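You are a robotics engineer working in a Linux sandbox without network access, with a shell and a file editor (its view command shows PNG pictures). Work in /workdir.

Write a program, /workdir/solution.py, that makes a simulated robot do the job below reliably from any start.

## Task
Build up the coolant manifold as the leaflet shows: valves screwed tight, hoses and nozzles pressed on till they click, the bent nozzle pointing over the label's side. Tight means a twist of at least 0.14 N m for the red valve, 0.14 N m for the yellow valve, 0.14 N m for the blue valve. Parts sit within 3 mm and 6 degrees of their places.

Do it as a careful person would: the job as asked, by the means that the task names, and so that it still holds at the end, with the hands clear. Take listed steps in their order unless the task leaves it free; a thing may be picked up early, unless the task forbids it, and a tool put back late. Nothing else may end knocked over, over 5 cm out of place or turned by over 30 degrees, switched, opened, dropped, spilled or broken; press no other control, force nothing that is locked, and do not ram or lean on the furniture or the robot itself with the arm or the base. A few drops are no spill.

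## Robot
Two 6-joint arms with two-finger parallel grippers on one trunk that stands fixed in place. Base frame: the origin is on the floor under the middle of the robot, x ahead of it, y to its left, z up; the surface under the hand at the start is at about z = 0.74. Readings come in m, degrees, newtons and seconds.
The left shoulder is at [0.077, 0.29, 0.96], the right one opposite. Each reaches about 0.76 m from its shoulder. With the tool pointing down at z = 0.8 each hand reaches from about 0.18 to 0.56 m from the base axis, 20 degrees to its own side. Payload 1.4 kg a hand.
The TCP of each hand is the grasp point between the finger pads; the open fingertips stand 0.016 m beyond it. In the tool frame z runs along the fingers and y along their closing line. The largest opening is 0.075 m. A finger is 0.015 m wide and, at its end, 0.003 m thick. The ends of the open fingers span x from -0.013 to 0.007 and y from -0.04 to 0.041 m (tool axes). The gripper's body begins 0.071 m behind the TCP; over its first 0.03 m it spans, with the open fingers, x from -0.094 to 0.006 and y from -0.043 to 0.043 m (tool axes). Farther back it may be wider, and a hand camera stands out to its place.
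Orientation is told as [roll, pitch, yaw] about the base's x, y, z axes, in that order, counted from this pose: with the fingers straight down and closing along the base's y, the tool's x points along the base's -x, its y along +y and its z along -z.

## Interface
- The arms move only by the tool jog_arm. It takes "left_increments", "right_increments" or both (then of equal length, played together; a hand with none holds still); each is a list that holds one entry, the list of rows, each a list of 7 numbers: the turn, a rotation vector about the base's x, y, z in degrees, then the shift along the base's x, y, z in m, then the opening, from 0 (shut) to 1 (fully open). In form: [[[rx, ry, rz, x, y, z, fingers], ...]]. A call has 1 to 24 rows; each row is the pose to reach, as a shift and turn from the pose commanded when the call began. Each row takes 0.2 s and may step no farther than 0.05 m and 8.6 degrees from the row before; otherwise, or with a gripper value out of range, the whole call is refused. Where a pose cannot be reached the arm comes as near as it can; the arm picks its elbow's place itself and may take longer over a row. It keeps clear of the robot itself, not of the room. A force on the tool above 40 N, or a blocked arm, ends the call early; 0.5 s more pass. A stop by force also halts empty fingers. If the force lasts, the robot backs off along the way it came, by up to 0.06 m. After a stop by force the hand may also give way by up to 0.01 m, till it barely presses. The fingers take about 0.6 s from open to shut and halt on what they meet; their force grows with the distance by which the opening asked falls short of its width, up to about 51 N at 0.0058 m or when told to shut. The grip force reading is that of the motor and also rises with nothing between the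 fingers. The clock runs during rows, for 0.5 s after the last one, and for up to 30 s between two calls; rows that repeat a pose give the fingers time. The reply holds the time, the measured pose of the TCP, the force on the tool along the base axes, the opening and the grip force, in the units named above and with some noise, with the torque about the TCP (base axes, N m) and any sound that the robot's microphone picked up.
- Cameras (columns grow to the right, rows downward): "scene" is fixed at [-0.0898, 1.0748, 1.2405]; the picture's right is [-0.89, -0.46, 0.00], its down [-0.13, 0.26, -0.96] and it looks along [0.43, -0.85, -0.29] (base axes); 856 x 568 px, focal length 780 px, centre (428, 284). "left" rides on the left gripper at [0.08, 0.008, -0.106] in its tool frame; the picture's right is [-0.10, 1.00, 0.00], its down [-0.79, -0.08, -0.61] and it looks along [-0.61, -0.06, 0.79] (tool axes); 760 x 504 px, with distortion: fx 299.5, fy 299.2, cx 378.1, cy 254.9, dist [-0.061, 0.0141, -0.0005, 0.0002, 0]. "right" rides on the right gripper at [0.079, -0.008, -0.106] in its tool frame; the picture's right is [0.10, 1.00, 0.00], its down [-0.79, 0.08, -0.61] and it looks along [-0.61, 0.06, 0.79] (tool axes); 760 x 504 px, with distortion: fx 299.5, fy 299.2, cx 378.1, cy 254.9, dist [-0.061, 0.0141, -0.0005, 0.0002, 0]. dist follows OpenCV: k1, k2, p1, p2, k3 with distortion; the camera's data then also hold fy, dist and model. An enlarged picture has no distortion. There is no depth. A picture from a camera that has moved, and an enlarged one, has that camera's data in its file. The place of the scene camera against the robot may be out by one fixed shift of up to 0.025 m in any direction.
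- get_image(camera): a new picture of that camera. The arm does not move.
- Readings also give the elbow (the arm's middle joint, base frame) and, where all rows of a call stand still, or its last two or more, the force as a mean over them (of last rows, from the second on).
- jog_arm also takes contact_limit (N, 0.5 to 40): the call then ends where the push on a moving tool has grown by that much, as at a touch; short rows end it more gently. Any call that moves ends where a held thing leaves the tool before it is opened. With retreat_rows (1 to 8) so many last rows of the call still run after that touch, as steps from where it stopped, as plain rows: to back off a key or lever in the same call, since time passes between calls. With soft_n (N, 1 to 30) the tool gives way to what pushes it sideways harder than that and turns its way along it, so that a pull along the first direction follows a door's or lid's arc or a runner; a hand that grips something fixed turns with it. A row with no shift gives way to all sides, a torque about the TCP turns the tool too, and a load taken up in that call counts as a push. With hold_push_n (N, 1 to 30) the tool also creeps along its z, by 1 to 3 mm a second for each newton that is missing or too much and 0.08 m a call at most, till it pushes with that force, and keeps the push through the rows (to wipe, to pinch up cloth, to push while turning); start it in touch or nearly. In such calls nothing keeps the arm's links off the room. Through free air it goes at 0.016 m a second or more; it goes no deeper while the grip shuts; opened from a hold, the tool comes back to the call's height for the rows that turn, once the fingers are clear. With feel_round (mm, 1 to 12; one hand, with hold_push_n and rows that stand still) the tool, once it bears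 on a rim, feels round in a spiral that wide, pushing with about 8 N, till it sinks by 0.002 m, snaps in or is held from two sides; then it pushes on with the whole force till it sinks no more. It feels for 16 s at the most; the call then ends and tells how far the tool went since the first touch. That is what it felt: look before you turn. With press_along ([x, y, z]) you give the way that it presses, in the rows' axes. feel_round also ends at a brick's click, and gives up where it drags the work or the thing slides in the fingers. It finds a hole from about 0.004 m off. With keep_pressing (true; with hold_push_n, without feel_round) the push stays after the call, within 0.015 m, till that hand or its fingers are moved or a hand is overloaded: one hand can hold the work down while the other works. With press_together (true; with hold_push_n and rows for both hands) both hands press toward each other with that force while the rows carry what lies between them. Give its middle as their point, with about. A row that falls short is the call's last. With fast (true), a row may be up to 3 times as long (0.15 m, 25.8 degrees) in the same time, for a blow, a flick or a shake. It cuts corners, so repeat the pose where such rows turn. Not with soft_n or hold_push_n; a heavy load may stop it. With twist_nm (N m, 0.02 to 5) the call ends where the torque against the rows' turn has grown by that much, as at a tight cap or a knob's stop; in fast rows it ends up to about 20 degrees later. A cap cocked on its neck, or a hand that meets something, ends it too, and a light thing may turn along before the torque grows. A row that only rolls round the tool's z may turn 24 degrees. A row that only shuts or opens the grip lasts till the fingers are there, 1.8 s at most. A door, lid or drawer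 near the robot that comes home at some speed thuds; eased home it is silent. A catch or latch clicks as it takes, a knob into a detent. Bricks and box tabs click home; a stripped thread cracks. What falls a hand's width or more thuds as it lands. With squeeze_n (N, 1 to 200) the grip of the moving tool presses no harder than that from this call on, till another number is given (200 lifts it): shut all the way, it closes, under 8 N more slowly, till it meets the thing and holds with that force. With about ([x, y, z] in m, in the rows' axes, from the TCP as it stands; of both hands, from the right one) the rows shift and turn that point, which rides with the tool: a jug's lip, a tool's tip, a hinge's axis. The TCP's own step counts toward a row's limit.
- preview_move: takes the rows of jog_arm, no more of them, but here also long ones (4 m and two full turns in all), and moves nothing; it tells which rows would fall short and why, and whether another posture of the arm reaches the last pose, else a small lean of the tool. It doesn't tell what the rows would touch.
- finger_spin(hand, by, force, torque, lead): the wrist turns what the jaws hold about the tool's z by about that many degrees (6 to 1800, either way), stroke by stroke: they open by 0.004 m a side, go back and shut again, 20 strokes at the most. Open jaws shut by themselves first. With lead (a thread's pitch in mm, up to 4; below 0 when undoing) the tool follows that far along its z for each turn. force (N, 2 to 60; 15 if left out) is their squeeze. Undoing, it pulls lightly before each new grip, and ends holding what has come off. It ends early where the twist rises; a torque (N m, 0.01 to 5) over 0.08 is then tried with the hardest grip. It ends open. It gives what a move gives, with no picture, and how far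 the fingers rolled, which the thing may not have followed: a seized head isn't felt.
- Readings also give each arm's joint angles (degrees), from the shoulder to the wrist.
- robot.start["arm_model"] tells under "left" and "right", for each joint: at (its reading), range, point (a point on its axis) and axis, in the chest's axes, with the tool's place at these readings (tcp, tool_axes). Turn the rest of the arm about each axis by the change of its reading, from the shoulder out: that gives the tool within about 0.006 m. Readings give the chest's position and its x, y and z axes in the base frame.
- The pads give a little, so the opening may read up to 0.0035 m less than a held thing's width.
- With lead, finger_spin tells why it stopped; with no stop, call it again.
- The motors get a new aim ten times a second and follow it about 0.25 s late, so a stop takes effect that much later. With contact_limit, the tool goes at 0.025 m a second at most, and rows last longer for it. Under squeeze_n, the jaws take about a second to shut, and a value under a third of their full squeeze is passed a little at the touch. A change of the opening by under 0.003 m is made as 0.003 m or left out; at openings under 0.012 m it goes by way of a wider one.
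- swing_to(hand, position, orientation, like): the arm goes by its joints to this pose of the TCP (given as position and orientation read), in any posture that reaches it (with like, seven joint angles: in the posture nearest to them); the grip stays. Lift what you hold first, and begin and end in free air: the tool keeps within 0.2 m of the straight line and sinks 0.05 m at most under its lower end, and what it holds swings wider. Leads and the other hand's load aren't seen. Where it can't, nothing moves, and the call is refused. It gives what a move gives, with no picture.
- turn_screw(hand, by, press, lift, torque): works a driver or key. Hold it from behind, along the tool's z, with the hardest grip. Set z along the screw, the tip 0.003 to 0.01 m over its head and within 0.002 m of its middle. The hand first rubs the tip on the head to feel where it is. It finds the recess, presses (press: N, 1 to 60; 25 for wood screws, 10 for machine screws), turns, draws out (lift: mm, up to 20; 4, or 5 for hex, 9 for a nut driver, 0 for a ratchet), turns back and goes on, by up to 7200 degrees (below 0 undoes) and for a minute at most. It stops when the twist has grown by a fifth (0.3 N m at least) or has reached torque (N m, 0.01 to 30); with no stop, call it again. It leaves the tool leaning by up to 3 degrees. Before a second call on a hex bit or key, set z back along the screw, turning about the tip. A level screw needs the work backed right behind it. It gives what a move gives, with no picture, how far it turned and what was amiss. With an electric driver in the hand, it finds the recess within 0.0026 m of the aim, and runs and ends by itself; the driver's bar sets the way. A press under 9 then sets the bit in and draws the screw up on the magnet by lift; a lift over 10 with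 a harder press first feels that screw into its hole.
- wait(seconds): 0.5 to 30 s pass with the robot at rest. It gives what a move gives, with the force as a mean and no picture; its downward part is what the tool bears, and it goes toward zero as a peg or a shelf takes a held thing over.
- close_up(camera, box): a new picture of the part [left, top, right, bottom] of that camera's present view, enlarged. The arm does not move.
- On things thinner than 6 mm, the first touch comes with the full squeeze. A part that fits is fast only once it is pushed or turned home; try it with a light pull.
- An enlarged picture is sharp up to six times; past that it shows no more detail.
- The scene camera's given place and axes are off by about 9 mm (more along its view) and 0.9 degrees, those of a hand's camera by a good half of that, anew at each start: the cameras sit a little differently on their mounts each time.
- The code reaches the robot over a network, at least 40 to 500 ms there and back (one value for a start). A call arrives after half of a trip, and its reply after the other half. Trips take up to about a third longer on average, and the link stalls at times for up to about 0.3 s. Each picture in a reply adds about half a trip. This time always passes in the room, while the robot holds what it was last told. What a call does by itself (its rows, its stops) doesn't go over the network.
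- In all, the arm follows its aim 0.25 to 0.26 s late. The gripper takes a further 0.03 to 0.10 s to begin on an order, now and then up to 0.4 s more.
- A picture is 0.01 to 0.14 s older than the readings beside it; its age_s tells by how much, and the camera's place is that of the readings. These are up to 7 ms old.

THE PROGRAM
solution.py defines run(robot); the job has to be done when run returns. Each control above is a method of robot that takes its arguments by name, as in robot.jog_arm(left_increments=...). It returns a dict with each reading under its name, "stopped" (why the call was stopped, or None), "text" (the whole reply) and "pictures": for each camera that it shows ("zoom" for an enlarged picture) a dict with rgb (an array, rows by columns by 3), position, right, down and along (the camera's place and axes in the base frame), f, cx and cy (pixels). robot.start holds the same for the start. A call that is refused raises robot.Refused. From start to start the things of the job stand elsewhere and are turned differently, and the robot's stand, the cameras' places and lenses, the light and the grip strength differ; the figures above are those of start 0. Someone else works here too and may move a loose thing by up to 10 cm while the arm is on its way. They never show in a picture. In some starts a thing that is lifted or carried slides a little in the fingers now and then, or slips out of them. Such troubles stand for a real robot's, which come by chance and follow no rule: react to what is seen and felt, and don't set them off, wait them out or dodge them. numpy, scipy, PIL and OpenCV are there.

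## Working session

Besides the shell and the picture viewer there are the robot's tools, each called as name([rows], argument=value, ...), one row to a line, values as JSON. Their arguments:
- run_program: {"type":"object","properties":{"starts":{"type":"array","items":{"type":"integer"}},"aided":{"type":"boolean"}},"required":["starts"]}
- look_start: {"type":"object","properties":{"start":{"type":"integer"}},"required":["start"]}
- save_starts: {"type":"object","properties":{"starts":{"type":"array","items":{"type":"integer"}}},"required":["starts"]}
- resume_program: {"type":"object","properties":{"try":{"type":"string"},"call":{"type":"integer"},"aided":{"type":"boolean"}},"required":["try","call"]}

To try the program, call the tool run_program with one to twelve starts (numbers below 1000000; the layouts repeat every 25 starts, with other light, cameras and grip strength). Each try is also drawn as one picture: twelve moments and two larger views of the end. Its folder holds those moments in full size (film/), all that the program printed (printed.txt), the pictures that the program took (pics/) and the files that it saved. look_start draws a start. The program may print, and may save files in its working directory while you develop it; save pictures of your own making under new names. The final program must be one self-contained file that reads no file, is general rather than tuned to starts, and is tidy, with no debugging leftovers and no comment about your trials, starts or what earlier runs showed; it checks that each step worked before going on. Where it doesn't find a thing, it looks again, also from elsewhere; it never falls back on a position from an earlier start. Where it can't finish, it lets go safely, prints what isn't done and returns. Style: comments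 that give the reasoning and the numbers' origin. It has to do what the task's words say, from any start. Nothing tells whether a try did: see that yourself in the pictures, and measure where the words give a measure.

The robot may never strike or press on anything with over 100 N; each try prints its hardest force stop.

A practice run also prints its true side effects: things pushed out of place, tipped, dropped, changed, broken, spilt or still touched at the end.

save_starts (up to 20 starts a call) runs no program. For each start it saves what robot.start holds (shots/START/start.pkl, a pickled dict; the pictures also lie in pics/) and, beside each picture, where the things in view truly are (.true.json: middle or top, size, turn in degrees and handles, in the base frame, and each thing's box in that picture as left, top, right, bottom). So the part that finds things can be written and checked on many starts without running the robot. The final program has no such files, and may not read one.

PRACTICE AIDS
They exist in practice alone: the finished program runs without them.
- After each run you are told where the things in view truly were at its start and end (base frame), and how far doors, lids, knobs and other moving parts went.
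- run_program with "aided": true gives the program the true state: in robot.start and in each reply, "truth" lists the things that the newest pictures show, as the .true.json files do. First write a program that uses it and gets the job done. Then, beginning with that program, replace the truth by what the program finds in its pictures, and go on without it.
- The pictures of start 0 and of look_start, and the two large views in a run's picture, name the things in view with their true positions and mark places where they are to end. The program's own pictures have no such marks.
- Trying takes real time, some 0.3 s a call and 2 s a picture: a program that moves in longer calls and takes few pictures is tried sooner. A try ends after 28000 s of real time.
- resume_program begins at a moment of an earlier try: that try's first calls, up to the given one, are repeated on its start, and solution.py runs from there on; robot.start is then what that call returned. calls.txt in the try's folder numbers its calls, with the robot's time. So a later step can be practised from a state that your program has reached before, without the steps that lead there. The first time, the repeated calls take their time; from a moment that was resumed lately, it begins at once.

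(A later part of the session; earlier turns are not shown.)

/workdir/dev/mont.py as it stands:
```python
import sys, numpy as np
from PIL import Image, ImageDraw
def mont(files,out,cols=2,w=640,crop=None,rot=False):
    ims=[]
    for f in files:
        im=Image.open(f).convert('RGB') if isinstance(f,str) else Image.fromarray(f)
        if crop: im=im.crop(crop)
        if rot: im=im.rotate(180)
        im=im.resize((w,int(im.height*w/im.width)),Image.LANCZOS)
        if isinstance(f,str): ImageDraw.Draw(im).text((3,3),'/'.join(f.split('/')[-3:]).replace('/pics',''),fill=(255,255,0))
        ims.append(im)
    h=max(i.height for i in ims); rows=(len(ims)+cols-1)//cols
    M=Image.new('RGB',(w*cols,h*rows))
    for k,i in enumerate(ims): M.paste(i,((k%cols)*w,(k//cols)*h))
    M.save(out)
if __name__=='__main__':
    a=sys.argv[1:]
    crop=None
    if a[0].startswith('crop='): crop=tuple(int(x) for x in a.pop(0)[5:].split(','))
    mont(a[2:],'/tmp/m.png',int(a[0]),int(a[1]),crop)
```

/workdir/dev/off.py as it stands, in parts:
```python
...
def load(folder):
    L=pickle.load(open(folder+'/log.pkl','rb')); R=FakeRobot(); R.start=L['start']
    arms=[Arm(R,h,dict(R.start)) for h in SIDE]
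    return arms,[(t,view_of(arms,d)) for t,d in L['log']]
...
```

```bash
cd /workdir; awk '/next long hose/{p=1} p{print} /TROUBLE/{if(p&&++n>=1) exit}' runs/043_start11/out.txt | grep -v "down" | cut -c1-130 | awk 'NR<=28 || /jet/ {p=(p|| /next jet/)} NR<=28 || p {print}' | head -120
```

```text
[302 631s] next long hose 2.4 0.3
[304 637s] sight long hose True [0.87 0.98 0.99] [ 7.3  0.2 -2.8] tilt 2 z 794.1
[304 637s] pick long hose right cost 2.8 gap 0.036 slant -1 lean 45 q [-16.  49.  90.   2.  23.  25.]
[310 646s]   shut 0.0214 0.022 [ 0.8 -0.5  0.3] [0.6 0.3 3.4]
[312 649s] held long hose 0.95 [-8.4 18.6  0.   0.1 -1.  -0.6] gap 0.0212
[312 649s] put long hose [0.07] [80.]
[315 655s]   at 24 [-0.13  1.05 23.47] [0.2 0.2 0.7]  
[316 655s] held long hose 0.88 [-1.2 19.2  0.  -0.1 -0.5 -0.1] gap 0.0212
[316 655s]   seat 0.82 [-0.7  5.7  6.1  0.1  0.1  0.3] [0.5 0.2 0.4]
[319 659s]   at 16 [ 0.4  -0.66 15.33] [ 1.3 -1.4  1.2]  
[320 659s] held long hose 0.87 [-13.8   7.4   0.   -0.3  -0.2  -0. ] gap 0.0212
[320 659s]   seat 0.77 [-1.4  3.5  4.7  0.3 -0.2 -0.2] [0.5 0.2 0.4]
[322 662s]   at 14 [-1.14 -0.12 12.47] [-0.5 -0.9  0.5]  
[323 663s]   at 8 [0.41 1.55 9.06] [-0.4 -0.1  0.3]  
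[324 664s]   at 3 [0.2  0.28 4.27] [-0.6 -0.8  0.5]  
[325 665s]   at -1 [0.94 0.68 1.58] [-1.9 -1.4  4. ]  
[326 665s] held long hose 0.81 [-9.1 10.1 -0.  -0.3 -0.2 -0. ] gap 0.0212
[326 665s]   seat 0.83 [ 1.8  3.   3.7  0.2  0.6 -0. ] [0.5 0.1 0.4]
[326 665s]   in? [0.81 0.09 1.58]
[327 668s]   pressed 14 [-0.09 -0.85 -0.92] [-2.8 -1.9 11. ]   0.0212
[328 670s]   pressed 18 [-0.05 -1.46 -1.84] [-3.  -0.7  9.6]  snap 0.0212
[329 673s]   pulled -1.1 [-1.2  0.2 -8.2]  0.0212
[332 677s] next short hose 1.0 0.4
[335 684s] sight short hose True [0.83 0.97 1.  ] [-0.3  1.   2.4] tilt 91 z 753.3
[335 684s] pick short hose right cost 2.0 gap 0.036 slant 0 lean 55 q [-15.  55.  94.  57. -25.  40.]
[339 691s]   shut 0.0214 0.022 [-0.5  0.1  0.5] [ 0.4 -1.3  2.8]
[341 693s] held short hose 0.87 [-4.  18.5 -0.  -0.5  0.  -0.2] gap 0.0214
[341 693s] put short hose [0.12] [20.]
[429 828s] next jet nozzle 6.0 1.0
[432 835s] sight jet nozzle True [0.82 0.93 1.  ] [-1.1 -1.5  1.9] tilt 105 z 748.3
[432 835s] pick jet nozzle right cost 7.2 gap 0.036 slant -6 lean 80 q [ 46.  66.  63.  62.  23. -50.]
[438 844s]   shut 0.0209 0.022 [0.8 0.7 0.4] [-0.8 -2.   0.8]
[440 846s] held jet nozzle 0.75 [  6.7 -22.2  -0.    1.7   0.    0.5] gap 0.0209
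[440 846s] put jet nozzle [0.33] [40.]
[443 858s]   at 24 [-0.42  0.42 25.16] [ 0.2 -0.3  1.9]  
[444 858s] held jet nozzle 0.77 [10.  -1.3  0.  -0.2  0.2  0.1] gap 0.0209
[444 858s]   seat 0.97 [12.7  8.6 -0.1  1.6 -0.3  0.7] [0.6 0.4 0.1]
[447 862s]   at 16 [-0.09  0.75 16.57] [ 0.  -0.2  1.3]  
[448 862s] held jet nozzle 0.83 [  -0.8 -103.1    1.     4.8   -0.2    0.8] gap 0.0209
[448 862s]   seat 0.97 [ 2.   2.7 -0.   0.1 -0.3 -0. ] [0.5 0.4 0.1]
[450 865s]   at 14 [-0.22  0.51 15.82] [ 0.7  0.2 -1. ]  
[451 866s]   at 8 [ 0.56  0.41 13.13] [-2.6 -1.7  2.4]  
[452 868s]   at 3 [ 4.33  2.08 10.41] [-0.7  0.9  2.3]  
[453 869s]   at -1 [6.09 3.32 8.5 ] [0.  1.5 2.1]  
[454 870s]   nudged 2 [5.37 3.49 7.91] [1.3 1.2 3.1] 
[455 872s]   nudged 5 [4.99 3.64 7.59] [3.8 2.3 1.9] 
[456 872s] held jet nozzle 0.61 [ 0.3 16.2 -0.   0.3  0.1  0.3] gap 0.0209
[456 872s]   seat 0.97 [-3.2  0.3  0.  -0.5 -0.2 -0.1] [0.5 0.3 0.1]
[456 872s]   in? [5.82 3.88 7.98]
[460 878s]   at 16 [-0.12 -0.14 15.22] [ 0.4  0.4 -1.4]  
[461 878s] held jet nozzle 0.74 [-0.9 11.4 -0.   0.1  0.2 -0.1] gap 0.0209
[461 878s]   seat 0.94 [ 0.9  1.7 -0.1  0.8 -0.6 -1. ] [0.6 0.4 0.1]
[463 881s]   at 14 [ 0.37  1.12 15.07] [-0.5 -0.2  1.7]  
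[464 882s]   at 8 [ 1.11  1.84 14.92] [-0.4 -1.1  2.7]  
[465 883s]   at 3 [ 4.7   1.72 13.03] [1.4 1.2 2.6]  
[466 885s]   at -1 [ 5.65  3.54 10.03] [2.7 2.2 3.3]  
[467 886s]   nudged 2 [5.14 4.39 9.99] [1.4 2.2 2.3] 
[468 888s]   nudged 5 [5.01 4.04 9.77] [4.4 3.5 1.1] 
[469 888s] held jet nozzle 0.66 [ 5.5 21.7 -0.  -0.2  0.5  1.1] gap 0.0209
[469 888s]   seat 0.95 [-2.   0.2 -0.1 -0.8  0.5  0.9] [0.5 0.4 0.2]
[469 888s]   in? [5.45 3.49 9.95]
[473 894s]   at 16 [-0.3  -0.6  16.81] [-0.9 -0.4 -1.2]  
[474 894s] held jet nozzle 0.79 [-5.  -5.1  0.  -0.7  0.3 -1.2] gap 0.0209
[474 894s]   seat 0.98 [ 1.5  0.9 -0.1  0.2 -0.1 -0.8] [0.5 0.4 0.1]
[476 896s]   at 14 [ 1.34  0.08 13.85] [-0.7 -0.3  0.4]  
[477 898s]   at 8 [ 2.45  1.37 13.18] [-0.9 -0.7  0.7]  
[478 899s]   at 3 [ 4.39  2.49 10.21] [-0.5  0.8  1.9]  
[479 900s]   at -1 [ 5.39  3.26 10.45] [1.7 2.  1.3]  
[480 902s]   nudged 2 [5.28 3.18 9.99] [2.7 1.9 2.5] 
[481 904s]   nudged 5 [5.12 2.9  9.56] [3.5 2.9 1.5] 
[482 904s] held jet nozzle 0.62 [-2.7 -3.2 -0.  -0.4  0.2  0.1] gap 0.0209
[482 904s]   seat 0.97 [-1.8  0.9 -0.2  0.1 -0.3  0.8] [0.5 0.4 0.1]
[482 904s]   in? [4.74 2.97 8.85]
[486 909s]   at 16 [-0.19  0.05 16.63] [-0.4 -0.6 -0.9]  
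[487 909s] held jet nozzle 0.77 [-3.5 11.6 -0.  -0.2  0.2 -0.1] gap 0.0209
[487 909s]   seat 0.95 [ 1.6  1.1  0.1 -0.4  0.2 -0.9] [0.5 0.4 0.1]
[488 911s]   at 14 [-0.87 -0.53 14.09] [-0.2 -0.4 -1.6]  
[489 912s]   at 8 [ 2.97  2.72 10.92] [-1.4 -0.2  0.6]  
[490 913s]   at 3 [ 3.7   2.77 11.49] [2.5 1.6 0.6]  
[491 915s]   at -1 [ 4.    2.98 10.91] [0.6 0.2 4. ]  
[492 916s]   nudged 2 [ 3.98  4.24 10.46] [4.  2.6 1.8] 
[493 918s]   nudged 5 [ 4.97  2.37 10.34] [3.5 2.3 2.1] 
[494 918s] held jet nozzle 0.65 [ 0.3 -8.4 -0.  -0.2  0.3  0. ] gap 0.0209
[494 918s]   seat 0.94 [-2.7  0.4 -0.1  0.3 -0.4  0.7] [0.5 0.4 0.1]
[494 918s]   in? [4.4  2.76 9.66]
[498 924s]   at 16 [-0.22 -1.24 14.75] [-0.8  0.5 -1.8]  
[499 924s] held jet nozzle 0.81 [-2.9  7.9  0.  -0.7  0.3 -0.3] gap 0.0209
[499 924s]   seat 0.99 [ 0.1  1.4  0.2 -0.2  1.1 -0.8] [0.5 0.4 0.1]
[501 926s]   at 14 [-0.22  0.67 14.12] [-0.8  0.1 -0.3]  
[502 928s]   at 8 [ 2.38  1.86 11.54] [1.4 0.4 0.7]  
[503 929s]   at 3 [ 2.86  1.77 11.66] [0.  1.1 2. ]  
[504 930s]   at -1 [4.25 1.76 9.38] [0.3 1.3 2.7]  
[505 932s]   nudged 2 [3.58 2.82 8.92] [1.8 2.  3.1] 
[506 934s]   nudged 5 [2.99 3.36 8.49] [2.7 1.9 2.9] 
[507 934s] held jet nozzle 0.74 [ 2.2  8.5 -0.  -0.1  0.4  0.2] gap 0.0209
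[507 934s]   seat 0.99 [-2.6  0.9 -0.1 -0.6  0.7  1. ] [0.5 0.4 0.1]
[507 934s]   in? [3.47 2.67 7.7 ]
[509 936s] TROUBLE the jet nozzle does not go onto its seat
```

```bash
cd /workdir/runs/043_start11; rm -f /tmp/m.png; python3 /workdir/dev/mont.py 3 660 v440_held.jpg v444_held.jpg v444_seat.jpg v448_held.jpg v448_seat.jpg v456_held.jpg v461_held.jpg v469_held.jpg v326_held.jpg
```

```text
(no output)
```

View /tmp/m.png

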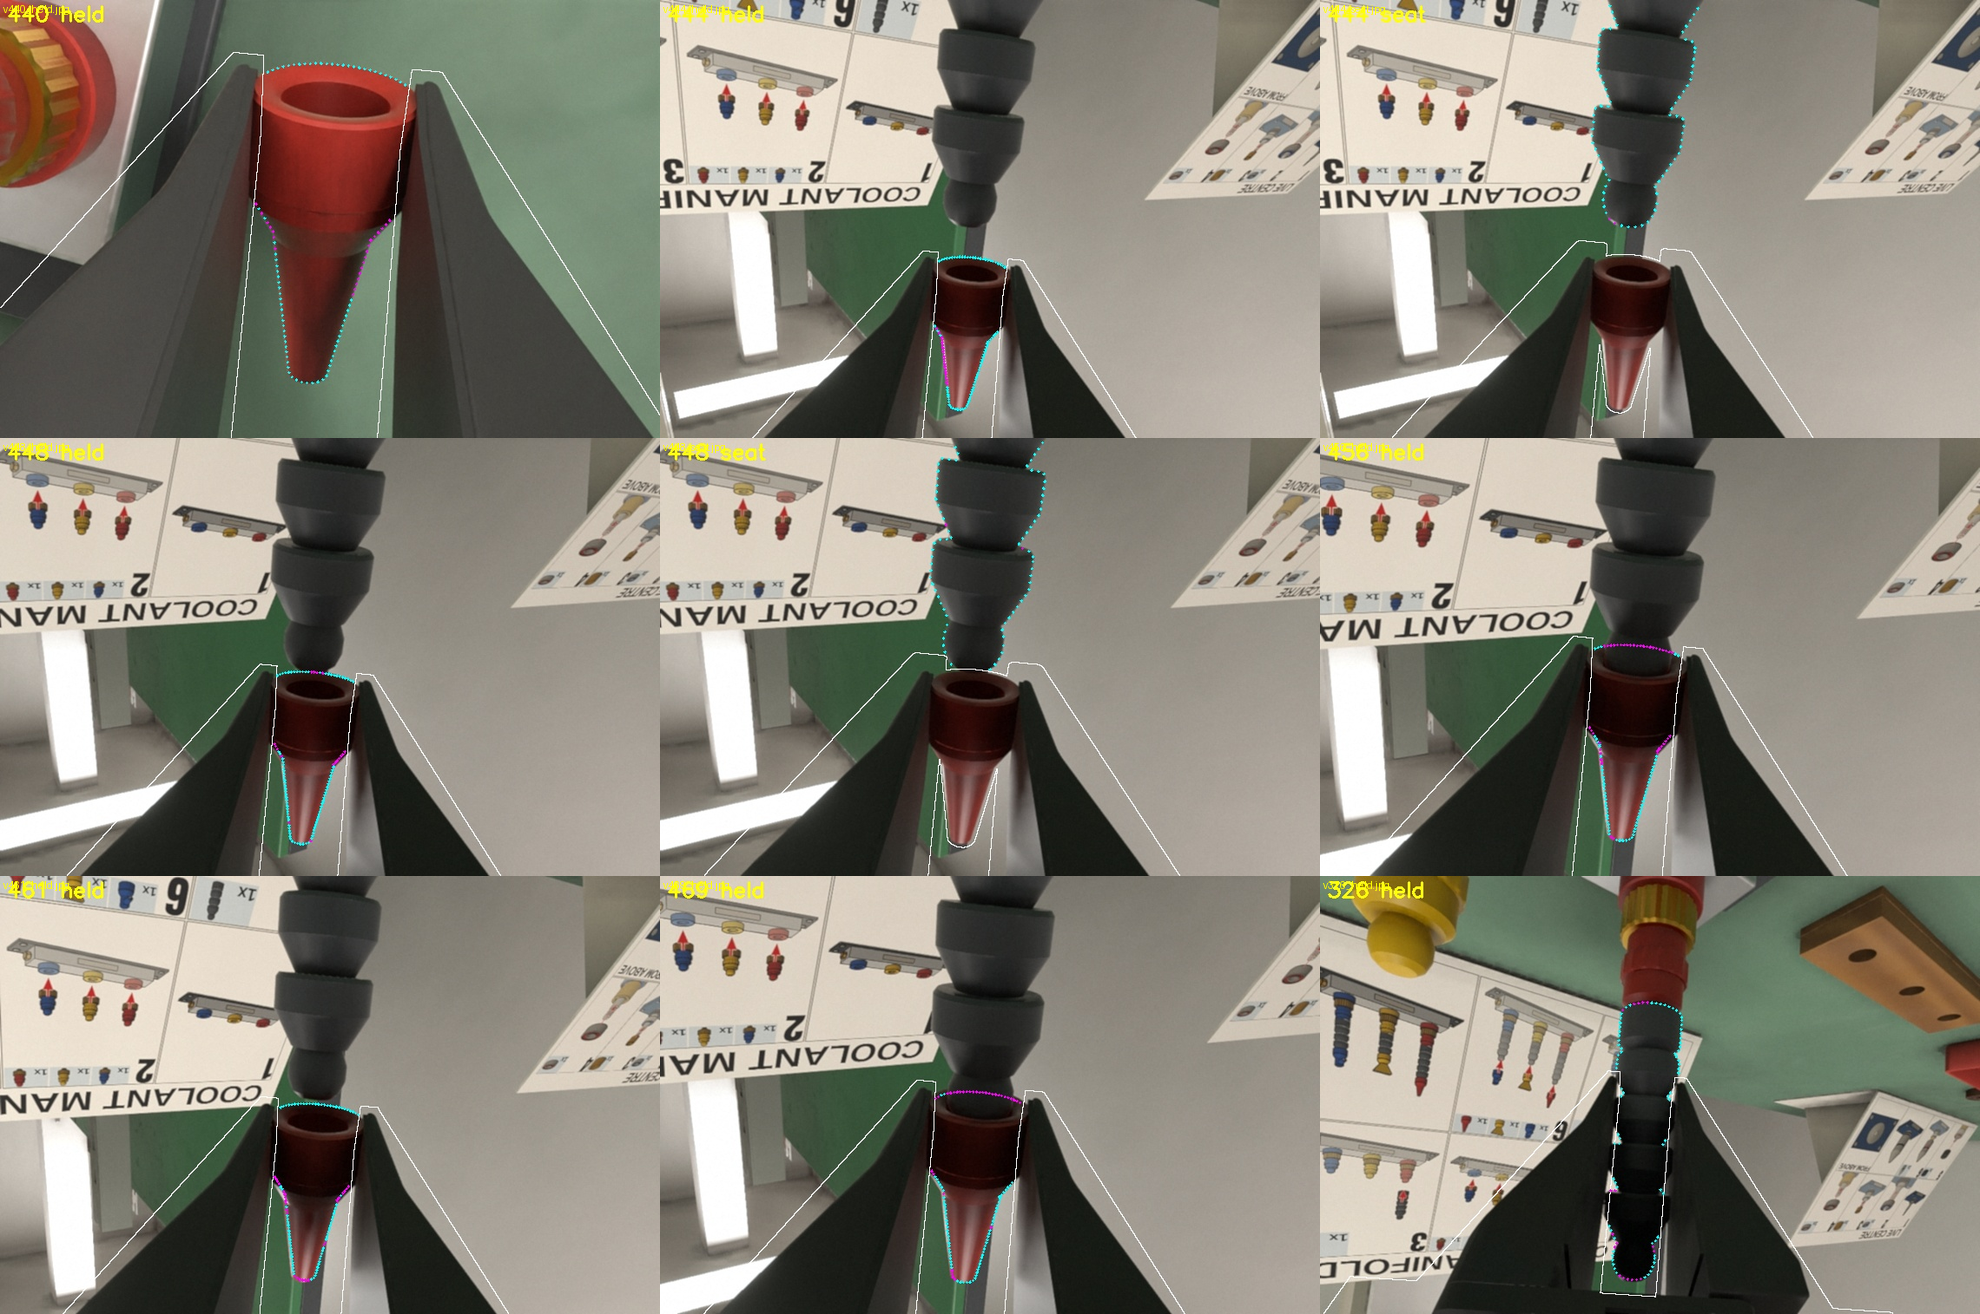

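```bash
cd /workdir; for s in 0 3 5; do echo == $s; awk '/put jet/{p++} /pick jet/{l=$0} /held jet/ && !p {h=$0} p==1&&!d{print l; print h; d=1} p{print} /in\?/{if(p&&++n>=2) exit}' runs/043_start$s/out.txt | grep -v "down\|nudged 2" | cut -c1-130 | head -24; done
```

```text
== 0
[1248 2298s] pick jet nozzle right cost 4.3 gap 0.036 slant 0 lean 70 q [ -4.  49.  99.  45. -33.  67.]
[1256 2312s] held jet nozzle 0.7 [ -7.9 -24.5  -0.    1.1   0.5   0.3] gap 0.0211
[1256 2312s] put jet nozzle [0.32] [30.]
[1259 2321s]   at 24 [-0.25 -0.08 20.73] [-0.4  0.1  0.6]  
[1260 2321s] held jet nozzle 0.62 [-7.1 -6.6  0.   0.4  0.4  0.1] gap 0.0211
[1260 2321s]   seat 0.91 [ 2.5  1.2 -3.  -3.   3.7  0. ] [0.4 0.5 0.1]
[1261 2324s]   at 16 [ 0.64 -0.23 16.88] [ 0.8 -0.3  0.8]  
[1262 2324s] held jet nozzle 0.66 [-7.5 -5.4 -0.   0.   0.2 -0. ] gap 0.0211
[1262 2324s]   seat 0.88 [ 0.6  0.7 -2.5 -0.1  0.5 -0.1] [0.4 0.4 0.1]
[1264 2328s]   at 14 [ 0.29  0.56 15.35] [-0.4 -1.   0.6]  
[1265 2329s]   at 8 [0.03 0.58 9.51] [0.1 0.4 0.3]  
[1266 2331s]   at 3 [1.41 0.75 8.44] [-0.3 -0.3  1.3]  
[1267 2332s]   at -1 [0.98 1.9  6.75] [-2.7 -3.3  4. ]  
[1269 2336s]   nudged 5 [1.13 1.35 6.35] [-0.4 -0.4  3.8] 
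[1270 2336s] held jet nozzle 0.45 [-5.9 -4.1 -0.  -0.1  0.2 -0.1] gap 0.0211
[1270 2336s]   seat 0.93 [ 4.8  4.2  0.  -0.2  0.  -0.7] [0.4 0.5 0.1]
[1270 2336s]   in? [1.3  1.29 6.95]
[1272 2341s]   at 16 [ 0.29  0.07 14.34] [ 0.4 -0.5  0.1] stopped in row 3 (right hand): the arm was blocked; the commanded pose i
[1273 2341s] held jet nozzle 0.68 [-32.8  72.6   0.    3.    1.    3.5] gap 0.0211
[1273 2341s]   seat 0.98 [-5.6 -2.8 -3.3  0.4 -0.2  1.4] [0.4 0.4 0.1]
[1275 2345s]   at 14 [ 1.1   1.51 13.87] [ 0.   1.4 -0.1]  
[1277 2348s]   at 14 [ 1.11  1.27 14.02] [0.6 1.2 0. ]  
[1279 2351s]   at 14 [ 1.56  0.91 13.86] [0.8 1.8 0.5]  
[1280 2353s]   at 8 [ 1.45  0.96 13.98] [2.3 2.1 0.8]  
== 3
[463 933s] pick jet nozzle right cost 3.4 gap 0.036 slant 0 lean 65 q [ -4.  48. 107.  29. -39.  83.]
[470 944s] held jet nozzle 0.7 [25.7 14.2 -0.   1.9 -0.5 -0.6] gap 0.0209
[470 944s] put jet nozzle [0.06] [60.]
[473 952s]   at 24 [ 0.91  0.49 24.86] [-1.6 -2.   0.8]  
[474 952s] held jet nozzle 0.6 [13.4 11.1 -0.   0.4 -0.3  0.3] gap 0.0209
[474 952s]   seat 0.99 [5.3 7.2 0.  0.2 0.3 0. ] [0.5 0.6 0.2]
[477 957s]   at 16 [-0.24  0.99 16.26] [1.2 1.1 0.5]  
[478 957s] held jet nozzle 0.61 [12.7 13.8  0.   0.4 -0.2  0.2] gap 0.0209
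[478 957s]   seat 0.99 [ 2.5  2.1  0.1  0.8 -0.5  0.4] [0.4 0.5 0.1]
[480 960s]   at 14 [-0.44 -0.1  12.16] [-0.3  0.7  0. ]  
[481 961s]   at 8 [-0.52  0.63  9.94] [ 0.6 -0.2  1.6]  
[482 962s]   at 3 [1.45 1.86 8.87] [ 0.5 -1.1  1.9]  
[483 964s]   at -1 [2.49 2.09 7.88] [-0.6 -0.8  2.3]  
[485 967s]   nudged 5 [3.14 1.31 6.22] [-0.9 -0.5  2. ] 
[486 967s] held jet nozzle 0.53 [15.  42.1 -0.   1.3 -0.4  2.2] gap 0.0209
[486 967s]   seat 0.97 [-0.1  2.   0.   0.4  0.1 -0.2] [0.4 0.5 0.1]
[486 967s]   in? [3.62 2.18 8.63]
[489 971s]   at 16 [-0.64 -0.47 15.96] [1.4 3.1 0. ]  
[490 971s] held jet nozzle 0.57 [ 4.3  1.5 -0.   0.1 -0.1  0. ] gap 0.0209
[490 971s]   seat 0.93 [ 1.3  0.5 -0.2 -0.2 -0.1 -0.1] [0.4 0.4 0.1]
[492 974s]   at 14 [-1.7  -1.54 14.44] [ 1.1  1.9 -0.5]  
[494 977s]   at 14 [-1.32 -0.48 13.77] [-0.5 -0.1  1.8]  
[495 978s]   at 8 [ 1.33  0.47 12.02] [ 0.3 -0.4  2.1]  
[496 980s]   at 3 [ 3.33  2.66 10.76] [-0.5 -0.4  0.5]  
== 5
[492 1022s] pick jet nozzle right cost 3.6 gap 0.036 slant 0 lean 65 q [-27.  49. 112.  39. -35.  58.]
[499 1033s] held jet nozzle 0.66 [-5.9 -8.5  0.   1.6  0.1  0.3] gap 0.021
[499 1033s] put jet nozzle [0.21] [30.]
[501 1040s]   at 24 [ 1.43 -0.45 24.08] [-0.4  0.1  0.9]  
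[502 1040s] held jet nozzle 0.82 [-2.2  1.7 -0.   0.3 -0.   0.2] gap 0.021
[502 1040s]   seat 0.88 [6.3 4.8 0.6 1.2 0.1 1. ] [0.6 0.3 0.2]
[504 1044s]   at 16 [ 0.54  0.3  16.71] [0.  0.  0.6]  
[505 1044s] held jet nozzle 0.75 [-3.3 -1.1 -0.  -0.  -0.  -0. ] gap 0.021
[505 1044s]   seat 0.87 [ 2.7  1.4  0.1  0.5 -0.3 -0.1] [0.6 0.3 0.1]
[506 1046s]   at 14 [ 0.26  0.35 13.91] [0.1 0.4 1.4]  
[507 1047s]   at 8 [0.45 0.91 9.55] [0.  0.4 1.8]  
[508 1049s]   at 3 [2.21 1.48 8.38] [-0.1  0.3  1.5]  
[509 1050s]   at -1 [2.49 1.58 7.47] [-1.6 -2.5  3.2]  
[511 1054s]   nudged 5 [ 2.93 -0.08  6.32] [0.7 1.3 2.2] 
[512 1054s] held jet nozzle 0.74 [-5.5  0.5 -0.   2.3 -0.1  1.5] gap 0.021
[512 1054s]   seat 0.91 [ 0.9 -0.8  0.3  0.5 -0.6 -0.2] [0.7 0.4 0.2]
[512 1054s]   in? [4.43 1.56 8.15]
[516 1060s]   at 16 [-0.2  -0.14 15.79] [-0.2  0.2 -1.9]  
[517 1060s] held jet nozzle 0.75 [-2.3 -4.   0.   0.4 -0.1 -0.4] gap 0.021
[517 1060s]   seat 0.86 [ 1.2  0.5  0.1 -0.3 -0.9 -0.7] [0.6 0.4 0.1]
[519 1064s]   at 14 [-0.59  0.53 15.55] [ 0.3 -0.7 -0.7]  
[520 1065s]   at 8 [ 1.75  1.39 12.34] [-1.  -1.4  1.1]  
[521 1066s]   at 3 [4.92 2.33 9.59] [-1.3 -1.5  1.2]  
[522 1068s]   at -1 [5.81 2.87 9.55] [-1.3 -0.8  2.6]  
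```

```bash
cd /workdir; awk '/next yellow/{p=1} p{print} /next blue/{exit}' runs/043_start0/out.txt | grep -v "down\|seat 0\|seat 1\| leg " | cut -c1-130 | head -42
```

```text
[116 278s] next yellow valve 2.7 0.6
[118 284s] sight yellow valve True [0.84 0.93 1.  ] [ 5.8  8.9 -4.7] tilt 96 z 748.8
[118 284s] pick yellow valve left cost 3.8 gap 0.036 slant -6 lean 60 q [ -8.  68.  65.  43. -36. 106.]
[125 296s]   shut 0.0197 0.022 [-6.2  1.1  6.8] [-1.9 -0.3  2.4]
[127 299s] held yellow valve 0.3 [ 6.9 38.6 -0.   0.6 -0.1  0. ] gap 0.0197
[127 299s] TROUBLE the yellow valve sits oddly in the fingers
[127 299s] lay yellow valve [330.   320.   753.32] heading -120 q [-28.  33. 139.  14. -36.  93.]
[131 308s]   laid [-0.8  1.1  2.9] [-0.9  0.3  1. ]
[133 311s] next yellow valve 2.3 0.6
[135 313s] sight yellow valve True [0.84 0.95 1.  ] [ 2.2  0.6 -2.3] tilt 96 z 753.7
[135 313s] pick yellow valve left cost 3.7 gap 0.036 slant 0 lean 60 q [-26.  31. 152. -12. -35. 106.]
[142 326s]   shut 0.0207 0.022 [-3.1  3.   4.5] [-1.3  0.8  2. ]
[144 328s] held yellow valve 0.95 [ 6.2 -0.3 -0.   0.7  1.8  0.9] gap 0.0207
[144 328s] put yellow valve [0.03] [330.]
[148 339s]   at 21 [ 1.55  4.15 19.04] [-0.8  0.  -1.1]  
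[149 339s] held yellow valve 0.73 [-3.   0.6  0.   0.5  1.6  0.1] gap 0.0207
[152 345s]   at 13 [ 7.65  2.25 19.82] [ 1.1 -0.3 -2.3]  
[153 345s] held yellow valve 0.75 [-3.1 -1.7 -0.   0.1  1.6 -0. ] gap 0.0207
[155 349s]   at 10 [3.17 4.31 9.14] [ 0.4  0.  -2. ]  
[157 352s]   at 10 [ 4.73  3.52 13.35] [-0.3 -0.3 -3. ]  
[159 356s]   at 10 [ 3.59  5.04 12.31] [-0.5 -0.5 -2.1]  
[160 357s]   at 6 [8.99 1.23 9.9 ] [-1.7  0.5  1.3]  
[161 359s]   at 3 [9.06 0.93 9.89] [-1.3 -0.3  0.6]  
[162 360s]   nudged 2 [4.3  1.71 8.39] [1.1 0.6 3.7] 
[163 362s]   nudged 5 [3.49 1.61 8.4 ] [-0.3  0.6  3.8] 
[164 362s] held yellow valve 0.64 [-2.7 -4.2 -0.   0.1  1.5 -0. ] gap 0.0207
[164 362s]   in? [4.31 2.7  9.01]
[168 369s]   at 13 [-0.51  8.39 10.13] [ 0.2 -1.  -2.2]  
[169 369s] held yellow valve 0.52 [-4.2 10.1  0.   0.7  1.4 -0.3] gap 0.0207
[171 373s]   at 10 [ 2.75  5.75 12.27] [-0.4  0.1 -3.1]  
[173 376s]   at 10 [ 2.18  5.94 11.71] [ 0.2  0.5 -1.9]  
[175 380s]   at 10 [ 2.76  5.79 12.31] [ 0.3 -0.9 -2.2]  
[176 381s]   at 6 [ 8.68  1.82 10.02] [-1.1  0.8 -0.3]  
[177 383s]   at 3 [7.87 1.76 8.83] [-0.8  0.1  0.2]  
[178 385s]   nudged 2 [4.23 1.91 8.06] [1.5 1.2 3.2] 
[179 386s]   nudged 5 [2.99 2.02 7.91] [-0.4 -0.4  4.3] 
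[180 386s] held yellow valve 0.61 [-3.7 -5.7 -0.  -0.4  1.4  0.2] gap 0.0207
[180 386s]   in? [3.43 3.48 8.96]
[184 393s]   at 13 [ 0.2   7.88 12.01] [-1.   0.1 -1.7]  
[185 393s] held yellow valve 0.7 [-3.7  7.8  0.   0.2  1.4 -0.1] gap 0.0207
[187 397s]   at 10 [ 3.7   5.96 13.37] [-0.7  0.  -0.7]  
[189 400s]   at 10 [ 4.1   5.85 13.86] [-1.1  0.5 -1.4]  
```

```bash
cd /workdir; for s in 0 3 5 11; do echo == $s; awk '/^###/{n=$2} !/^(time|left_|right_|chest|###|$| time|left joints|right joints)/ && !/times; it has an f/{print n": "$0}' runs/043_start$s/replies.txt | grep -v "^[0-9]*:  *$" | cut -c1-260 | head -12; done; sed -n '1,200p' runs/043_start0/out.txt | awk '/screw red/{p=1} p{print} /pick yellow/{c++} c&&/shut/{exit}' | grep -v seat | cut -c1-140
```

```text
== 0
4:  taken
6:  taken
8:  taken
10:  taken
12:  taken
14:  taken
27:  taken
29:  taken
31:  taken
33:  taken
35:  taken
37:  taken
== 3
4:  taken
6:  taken
8:  taken
10:  taken
12:  taken
14:  taken
27:  taken
29:  taken
31:  taken
33:  taken
35:  taken
37:  taken
== 5
4:  taken
6:  taken
8:  taken
10:  taken
12:  taken
14:  taken
27:  taken
29:  taken
31:  taken
33:  taken
35:  taken
37:  taken
== 11
4:  taken
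6:  taken
8:  taken
10:  taken
12:  taken
14:  taken
27:  taken
29:  taken
31:  taken
33:  taken
35:  taken
37:  taken
[73 154s] screw red valve left 5.0 90.0 -130.0
[76 160s] gauge [0.76 0.76] [ 0.6 -0.4  3.7] [ 0.  -0.   4.7] tilt 1.4 turn -29.9
[80 166s] gauge [0.8  0.75] [ 0.8 -0.4  3.3] [ 0.  -0.   4.3] tilt 1.6 turn -29.9
[81 169s]   free 0.01
[84 184s]   leg 220 0.02 0.021 [ 5.2 -1.6 -0.1] [ 1.07 -1.18 -2.82] 
[89 202s]   leg 220 0.02 0.021 [ 2.7 -1.  -0.5] [ 1.36 -1.23 -2.36] 
[94 221s]   leg 220 -0.02 0.021 [ 2.6 -0.9  0.5] [ 2.23  0.49 -1.55] 
[98 235s]   leg 78 0.05 0.0211 [-1.9  1.2 -0.4] [ 1.73 -1.63 -2.5 ] 
[99 237s]   leg 35 0.04 0.0209 [-4.   1.4  0.1] [ 1.74 -2.33 -2.29] 
[100 239s]   leg 35 0.03 0.021 [ 2.  -0.2  0.4] [ 1.89 -2.42 -1.46] 
[101 242s]   leg 35 0.05 0.0211 [ 5.  -0.8  0. ] [ 1.1  -2.66 -1.24] 
[102 244s]   leg 35 0.02 0.021 [ 2.7 -1.  -0.2] [ 0.98 -0.7  -1.43] 
[106 257s]   leg 35 0.02 0.021 [-2.8  0.   0.4] [ 2.2   0.22 -2.59] 
[107 259s]   leg 35 0.03 0.021 [-2.4  2.4  0. ] [ 2.98 -1.   -2.63] 
[108 261s]   leg 35 0.03 0.021 [-1.7  1.3  0. ] [ 3.1  -2.47 -2.7 ] 
[109 263s]   leg 35 0.02 0.021 [ 5.2 -1.9 -0.1] [ 2.56 -3.52 -1.51] 
[110 266s]   leg 35 0.07 0.0211 [ 4.9 -1.9 -0.3] [ 0.89 -3.59 -1.76] 
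[111 268s]   leg 35 0.3 0.0211 [ 5.1 -2.1 -0.1] [-1.08 -3.74 -1.7 ] 
[112 269s]   leg 10 0.33 0.0211 [ 3.2 -2.9  0.5] [ 0.34 -0.78 -1.56] 
[115 276s] gauge [0.81 0.8 ] [ 0.7 -0.2 -1.2] [ 0.   0.  -0.4] tilt 0.8 turn -29.9
[116 278s] next yellow valve 2.7 0.6
[118 284s] sight yellow valve True [0.84 0.93 1.  ] [ 5.8  8.9 -4.7] tilt 96 z 748.8
[118 284s] pick yellow valve left cost 3.8 gap 0.036 slant -6 lean 60 q [ -8.  68.  65.  43. -36. 106.]
[121 289s]   down [-1.6  0.4  5.7]  [-0.8  0.6 -0.1]
[122 291s]   down [-3.2  0.2  9.2]  [-1.9 -0.1  0.4]
[124 294s]   down [-6.4  0.9  6.8]  [-2.7  0.9  1.2]
[125 296s]   shut 0.0197 0.022 [-6.2  1.1  6.8] [-1.9 -0.3  2.4]
```

```bash
cd /workdir/runs; rm -f /tmp/m.png; python3 /workdir/dev/mont.py 3 660 043_start0/v1262_held.jpg 043_start0/v1270_held.jpg 043_start0/v1273_held.jpg 043_start3/v486_held.jpg 043_start5/v505_held.jpg 043_start5/v512_held.jpg
```

```text
(no output)
```

View /tmp/m.png

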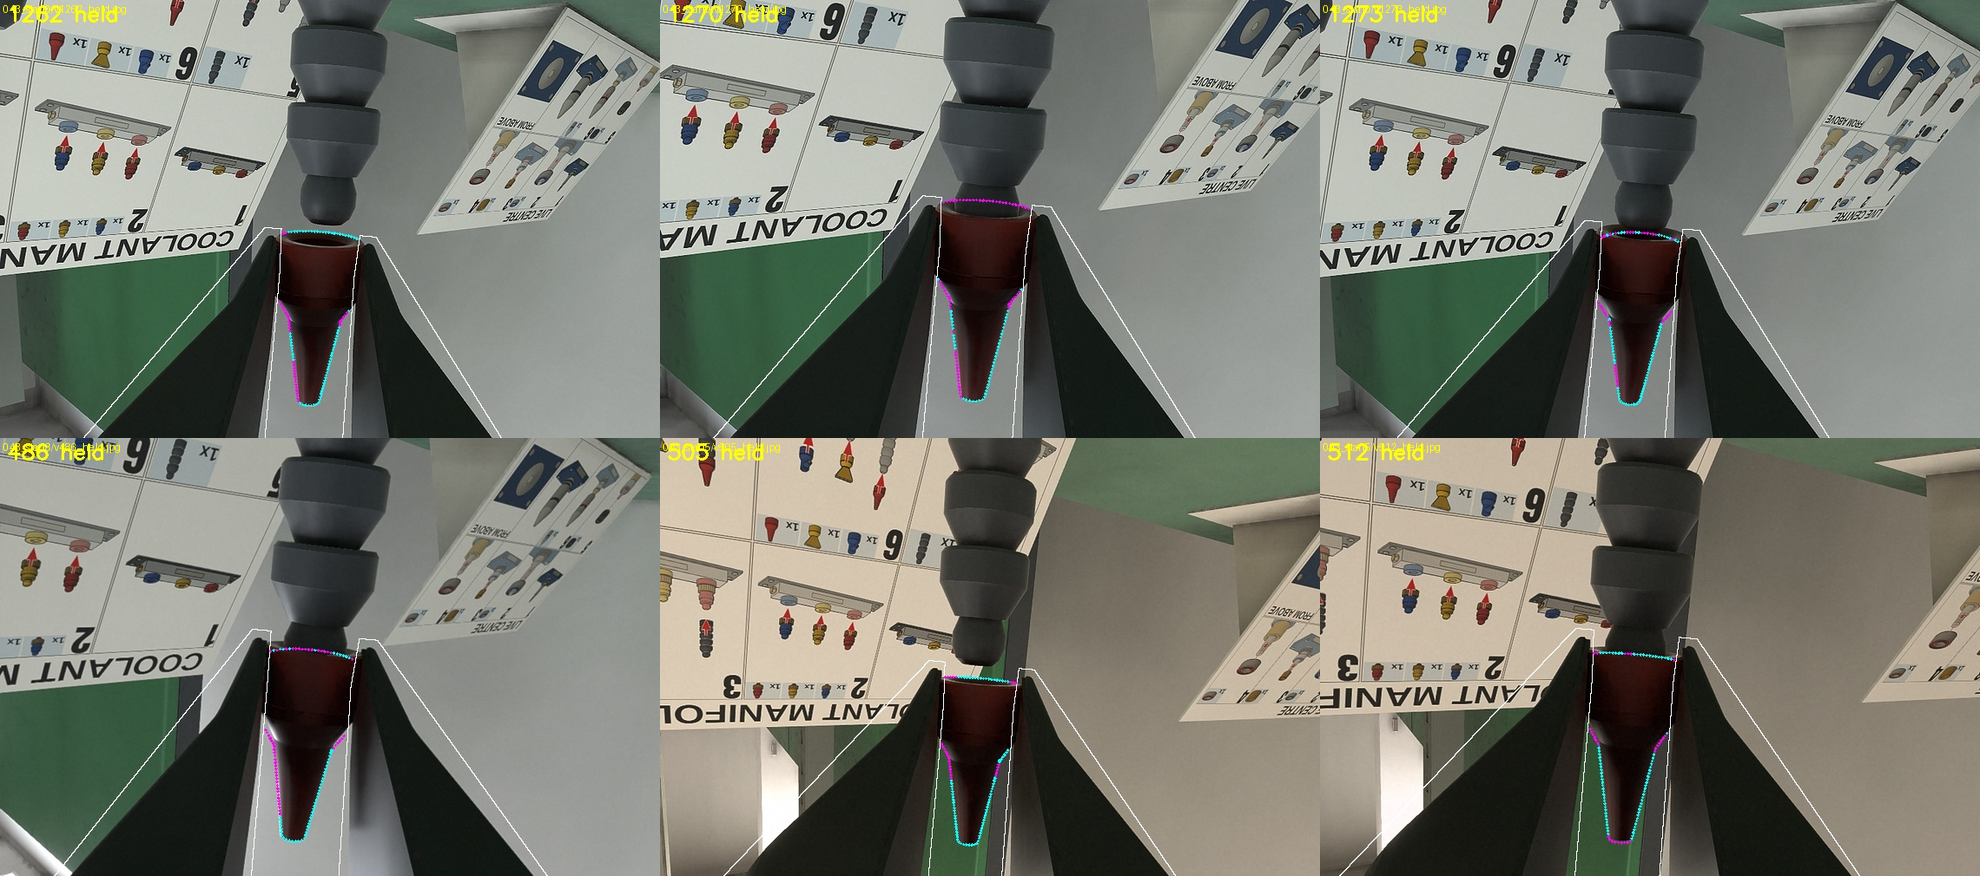

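```bash
cd /workdir; for s in 0 3 5 11; do echo == $s; awk '/^###/{n=$2} !/^(time|left_|right_|chest|###|$| time|left joints|right joints| taken)/ && !/times; it has an f/{print n": "$0}' runs/043_start$s/replies.txt | grep -v "^[0-9]*:  *$" | cut -c1-330 | head -8; done; awk '/^### (117|119|120|121|122) /{p=1} /^### (118|123) /{p=0} p' runs/043_start0/replies.txt | grep "###\|left_joint\|left_pos\|time"
```

```text
== 0
113: left hand out of reach, approached as far as the arm can: row 1 (row 1: the arm can't take that pose from this posture; short by 0.0 m and 3.0 degrees)
570: left hand out of reach, approached as far as the arm can: row 1 (row 1: the arm can't take that pose from this posture; short by 0.0 m and 3.0 degrees)
1069: stops so far: 1
1069: stopped in row 6 (right hand): the arm was blocked; the commanded pose is now the measured one
1070: stops so far: 1
1071: stops so far: 1
1072: stops so far: 1
1074: stops so far: 1
== 3
149: stopped in row 6 (left hand): the held thing left the tool; the commanded pose is now the measured one
355: heard: snap
399: heard: snap
442: heard: snap
536: stopped in row 23 (right hand): the held thing left the tool; the commanded pose is now the measured one
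551: heard: thud
551: stopped in row 10 (right hand): the held thing left the tool; the commanded pose is now the measured one
591: stopped in row 4 (right hand): the held thing left the tool; the commanded pose is now the measured one
== 5
176: stopped in row 6 (left hand): the held thing left the tool; the commanded pose is now the measured one
349: heard: snap
363: stops so far: 1
363: stopped in row 5 (right hand): the arm was blocked; the commanded pose is now the measured one
364: stops so far: 2
364: stopped in row 6 (right hand): the arm was blocked; the commanded pose is now the measured one
365: stops so far: 2
366: stops so far: 2
== 11
328: heard: snap
369: heard: snap
395: the right forearm leant on something, up to 4 N
396: the right forearm leant on something, up to 5 N
397: the right forearm leant on something, up to 6 N
398: the right forearm leant on something, up to 6 N
425: heard: snap
### 117 jog_arm {} 
 time: 283.6
left_position: [0.5852, 0.3537, 0.8151]
left_joint angles: [8.5, 57.0, 0.0, 72.2, 41.2, 125.5, -105.1]
### 119 jog_arm {} 
 time: 286.3
left_position: [0.5882, 0.3621, 0.791]
left_joint angles: [7.6, 62.1, 0.0, 67.8, 42.0, 125.5, -102.9]
### 120 jog_arm {} 
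 time: 287.9
left_position: [0.5911, 0.3618, 0.7931]
left_joint angles: [7.6, 62.3, 0.0, 66.9, 42.9, 125.5, -104.9]
### 121 jog_arm {} 
 time: 289.4
left_position: [0.59, 0.3622, 0.7933]
left_joint angles: [7.5, 62.3, 0.0, 66.8, 42.9, 125.5, -103.4]
### 122 jog_arm {} 
 time: 291.2
left_position: [0.5872, 0.3625, 0.7818]
left_joint angles: [7.5, 63.6, 0.0, 66.9, 42.9, 125.5, -104.8]
```

```bash
cd /workdir; awk '/^### (110|111|112|113|114|568|569|570) /{p=1} /^### (115|571) /{p=0} p' runs/043_start0/replies.txt | grep "###\|left_joint" | paste - - | cut -c1-150; grep -n "^\[39[0-9] \|^\[40[0-2] \|^\[38[5-9]" runs/043_start11/out.txt | cut -c1-170; awk '/^### (394|395|396|397|398|399) /{p=1} /^### (400) /{p=0} p' runs/043_start11/replies.txt | grep "###\|right_joint\|right_elb\|right_pos" | paste - - - -| cut -c1-220;  grep "^\[36[0-9] \|^\[35[5-9]" runs/043_start5/out.txt | cut -c1-170; grep "^\[106[0-9] \|^\[107[0-2]" runs/043_start0/out.txt | cut -c1-170; python3 - <<'E'
import pickle
d=pickle.load(open('/workdir/shots/0/start.pkl','rb')); print(d.keys()); 
for j in d['arm_model']['left']['joints'] if 'joints' in d['arm_model']['left'] else d['arm_model']['left'].items(): print(j)
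E
```

```text
### 110 jog_arm {} 	left_joint angles: [23.2, 44.8, 0.0, 78.7, 51.4, 84.8, -59.1]
### 111 jog_arm {} 	left_joint angles: [23.8, 42.7, 0.0, 82.7, 52.7, 84.8, -92.8]
### 112 jog_arm {} 	left_joint angles: [23.4, 42.3, 0.0, 83.4, 53.5, 85.5, -102.8]
### 113 jog_arm {} 	left_joint angles: [23.5, 42.4, 0.0, 83.4, 53.1, 85.3, -102.9]
### 114 jog_arm {} 	left_joint angles: [21.3, 45.2, 0.0, 77.3, 46.8, 92.8, 2.0]
### 568 jog_arm {} 	left_joint angles: [31.1, 49.5, 0.0, 70.4, 52.0, 83.4, -58.0]
### 569 jog_arm {} 	left_joint angles: [31.3, 48.7, 0.0, 71.8, 53.0, 82.9, -73.0]
### 570 jog_arm {} 	left_joint angles: [31.2, 48.8, 0.0, 72.0, 52.5, 82.7, -73.1]
221:[386 762s]   laid [-0.7 -0.7  2.1] [-1.7  0.2  5.8]
222:[388 766s] next medium hose 2.3 0.2
223:[391 773s] sight medium hose True [0.75 0.87 1.  ] [ 0.2 -3.3 -0.3] tilt 92 z 753.5
224:[391 773s] pick medium hose right cost 2.5 gap 0.036 slant 6 lean 55 q [ 16.  50. 106.  41.  34. -72.]
225:[393 776s]   down [0.5 0.4 0.2]  [-1.8 -1.4  0.8]
226:[394 778s]   down [1.6 0.9 1.8]  [-1.   0.1  0.6]
227:[396 780s]   down [5.7 2.7 3. ]  [-1.7  0.2  1.3]
228:[397 782s]   shut 0.0207 0.022 [6.4 2.9 3.3] [-1.3 -0.9  1.6]
229:[399 784s] held medium hose 0.94 [-23.2 -13.9   0.    1.4  -0.4  -0.8] gap 0.0207
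230:[399 784s] put medium hose [0.23] [10.]
231:[401 790s]   at 24 [-1.66 -0.54 21.94] [0.3 0.3 0.6]  
232:[402 790s] held medium hose 0.93 [-19.8  -6.7   0.    0.9  -0.3   0.1] gap 0.0207
233:[402 790s]   seat 0.87 [ 4.2 21.6 -2.6  1.2  0.2  0.3] [0.6 0.2 0.3]
### 394 jog_arm {} 	right_position: [0.3936, -0.3407, 0.7714]	right_joint angles: [15.1, 48.0, 0.0, 104.3, 45.7, 123.4, -71.7]	right_elbow: [0.2691, -0.2439, 1.1371]
### 395 jog_arm {} 	right_position: [0.3968, -0.3384, 0.7647]	right_joint angles: [15.4, 49.0, 0.0, 104.2, 44.1, 123.4, -72.1]	right_elbow: [0.271, -0.242, 1.133]
### 396 jog_arm {} 	right_position: [0.3964, -0.3401, 0.7647]	right_joint angles: [15.2, 49.0, 0.0, 104.1, 44.3, 123.4, -72.6]	right_elbow: [0.272, -0.243, 1.133]
### 397 jog_arm {'squeeze_n': 200} 	right_position: [0.3968, -0.3399, 0.765]	right_joint angles: [15.2, 49.3, 0.0, 103.6, 44.8, 123.5, -72.5]	right_elbow: [0.272, -0.242, 1.132]
### 398 jog_arm {} 	right_position: [0.3988, -0.3407, 0.8278]	right_joint angles: [15.0, 39.5, 0.0, 103.2, 54.2, 123.5, -72.8]	right_elbow: [0.242, -0.2511, 1.1639]
### 399 close_up {'camera': 'right', 'box': [211, 170, 518, 373]} 			
[356 788s]   seat 0.77 [-3.6  5.   4.1 -0.4  0.1  0.2] [0.7 0.3 1.1]
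[356 788s] gauge [0.97 0.88] [ 0.5 -0.2 -0.3] [ 0.3 -0.4 -0.1] tilt 1.1 turn 90.3
[359 793s]   shut 0.021 turn 0.0 [ 0.58 -0.69  0.12]
[360 795s]   pressed 16 [0.13 0.14 0.04] [-1.1 -0.8  7. ]   0.021
[361 797s]   pressed 20 [ 0.11  0.24 -0.26] [-0.8 -1.1  9.1]   0.021
[362 799s]   pressed 24 [ 0.19  0.03 -0.14] [-0.2  1.   9.7]   0.021
[363 801s]   pressed 28 [-0.73  0.1  -0.88] [-1.3 -0.1  4.7] stopped in row 5 (right hand): the arm was blocked; the commanded pose is now the measured one  0.021
[364 802s]   pressed 31 [-0.84  0.08 -0.77] [-0.7 -0.7  4.2] stopped in row 6 (right hand): the arm was blocked; the commanded pose is now the measured one  0.021
[365 805s]   pulled 0.9 [ 1.  -1.2 -7. ]  0.021
[368 809s] next short hose None 0.4
[1060 1941s]   at 14 [-0.08  1.43 13.75] [-1.1 -1.6  0. ]  
[1061 1943s]   at 8 [0.76 0.77 7.32] [-0.4 -1.3  0.5]  
[1062 1944s]   at 3 [-0.13  0.94  6.72] [-3.4 -4.5  0.9]  
[1063 1946s]   at -1 [1.24 1.43 1.7 ] [-2.7 -3.4 10.8]  
[1064 1946s] held long hose 0.92 [-3.1 -0.6  0.   0.1  0.1 -0. ] gap 0.0211
[1064 1946s]   seat 0.93 [ 0.9  0.2 -0.2  0.7  1.2 -0.4] [0.5 0.4 0.5]
[1064 1946s]   in? [0.59 0.24 2.05]
[1065 1950s]   pressed 14 [-2.35  1.04 -1.03] [-3.6 -1.7 10.3]   0.0211
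[1066 1953s]   pressed 18 [-2.9   1.44 -1.18] [-3.1 -2.6  9. ]   0.0211
[1068 1956s] above long hose left 5.0 -20.0 -130.0 90.0
[1072 1969s] anchored [-8.89  1.29  0.52]
dict_keys(['stopped', 'text', 'time', 'left_position', 'left_orientation', 'left_force', 'left_torque', 'left_finger_gap', 'left_gripper_force', 'left_joint angles', 'left_elbow', 'right_position', 'right_orientation', 'right_force', 'right_torque', 'right_finger_gap', 'right_gripper_force', 'right_joint angles', 'right_elbow', 'chest position', 'chest axes', 'pictures', 'arm_model'])
('at', [29.22, 12.27, 0.0, 83.42, 83.54, 89.69, 28.4])
('range', [[-148.0, 173.0], [-88.0, 118.0], [0.0, 0.0], [2.0, 175.0], [-88.0, 88.0], [2.0, 178.0], [-118.0, 118.0]])
('point', [[0.06, 0.3, -0.0409], [0.0774, 0.2902, 0.0], [0.0774, 0.2902, 0.0], [0.1264, 0.2628, 0.258], [0.3444, 0.1409, 0.2933], [0.3797, 0.1211, 0.2199], [0.3456, 0.14, 0.184]])
('axis', [[0.0, 0.0, -1.0], [0.4882, 0.8727, 0.0], [0.0, 0.0, 0.0], [0.4882, 0.8727, 0.0], [0.4882, 0.8727, 0.0], [0.8726, -0.4882, 0.0133], [-0.0089, 0.0113, 0.9999]])
('slides', [False, False, False, False, False, False, False])
('tcp', [0.3027, 0.1392, 0.0527])
('tool_axes', [[-0.9999, 0.0143, -0.0091], [0.0144, 0.9998, -0.0111], [0.0089, -0.0113, -0.9999]])
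```

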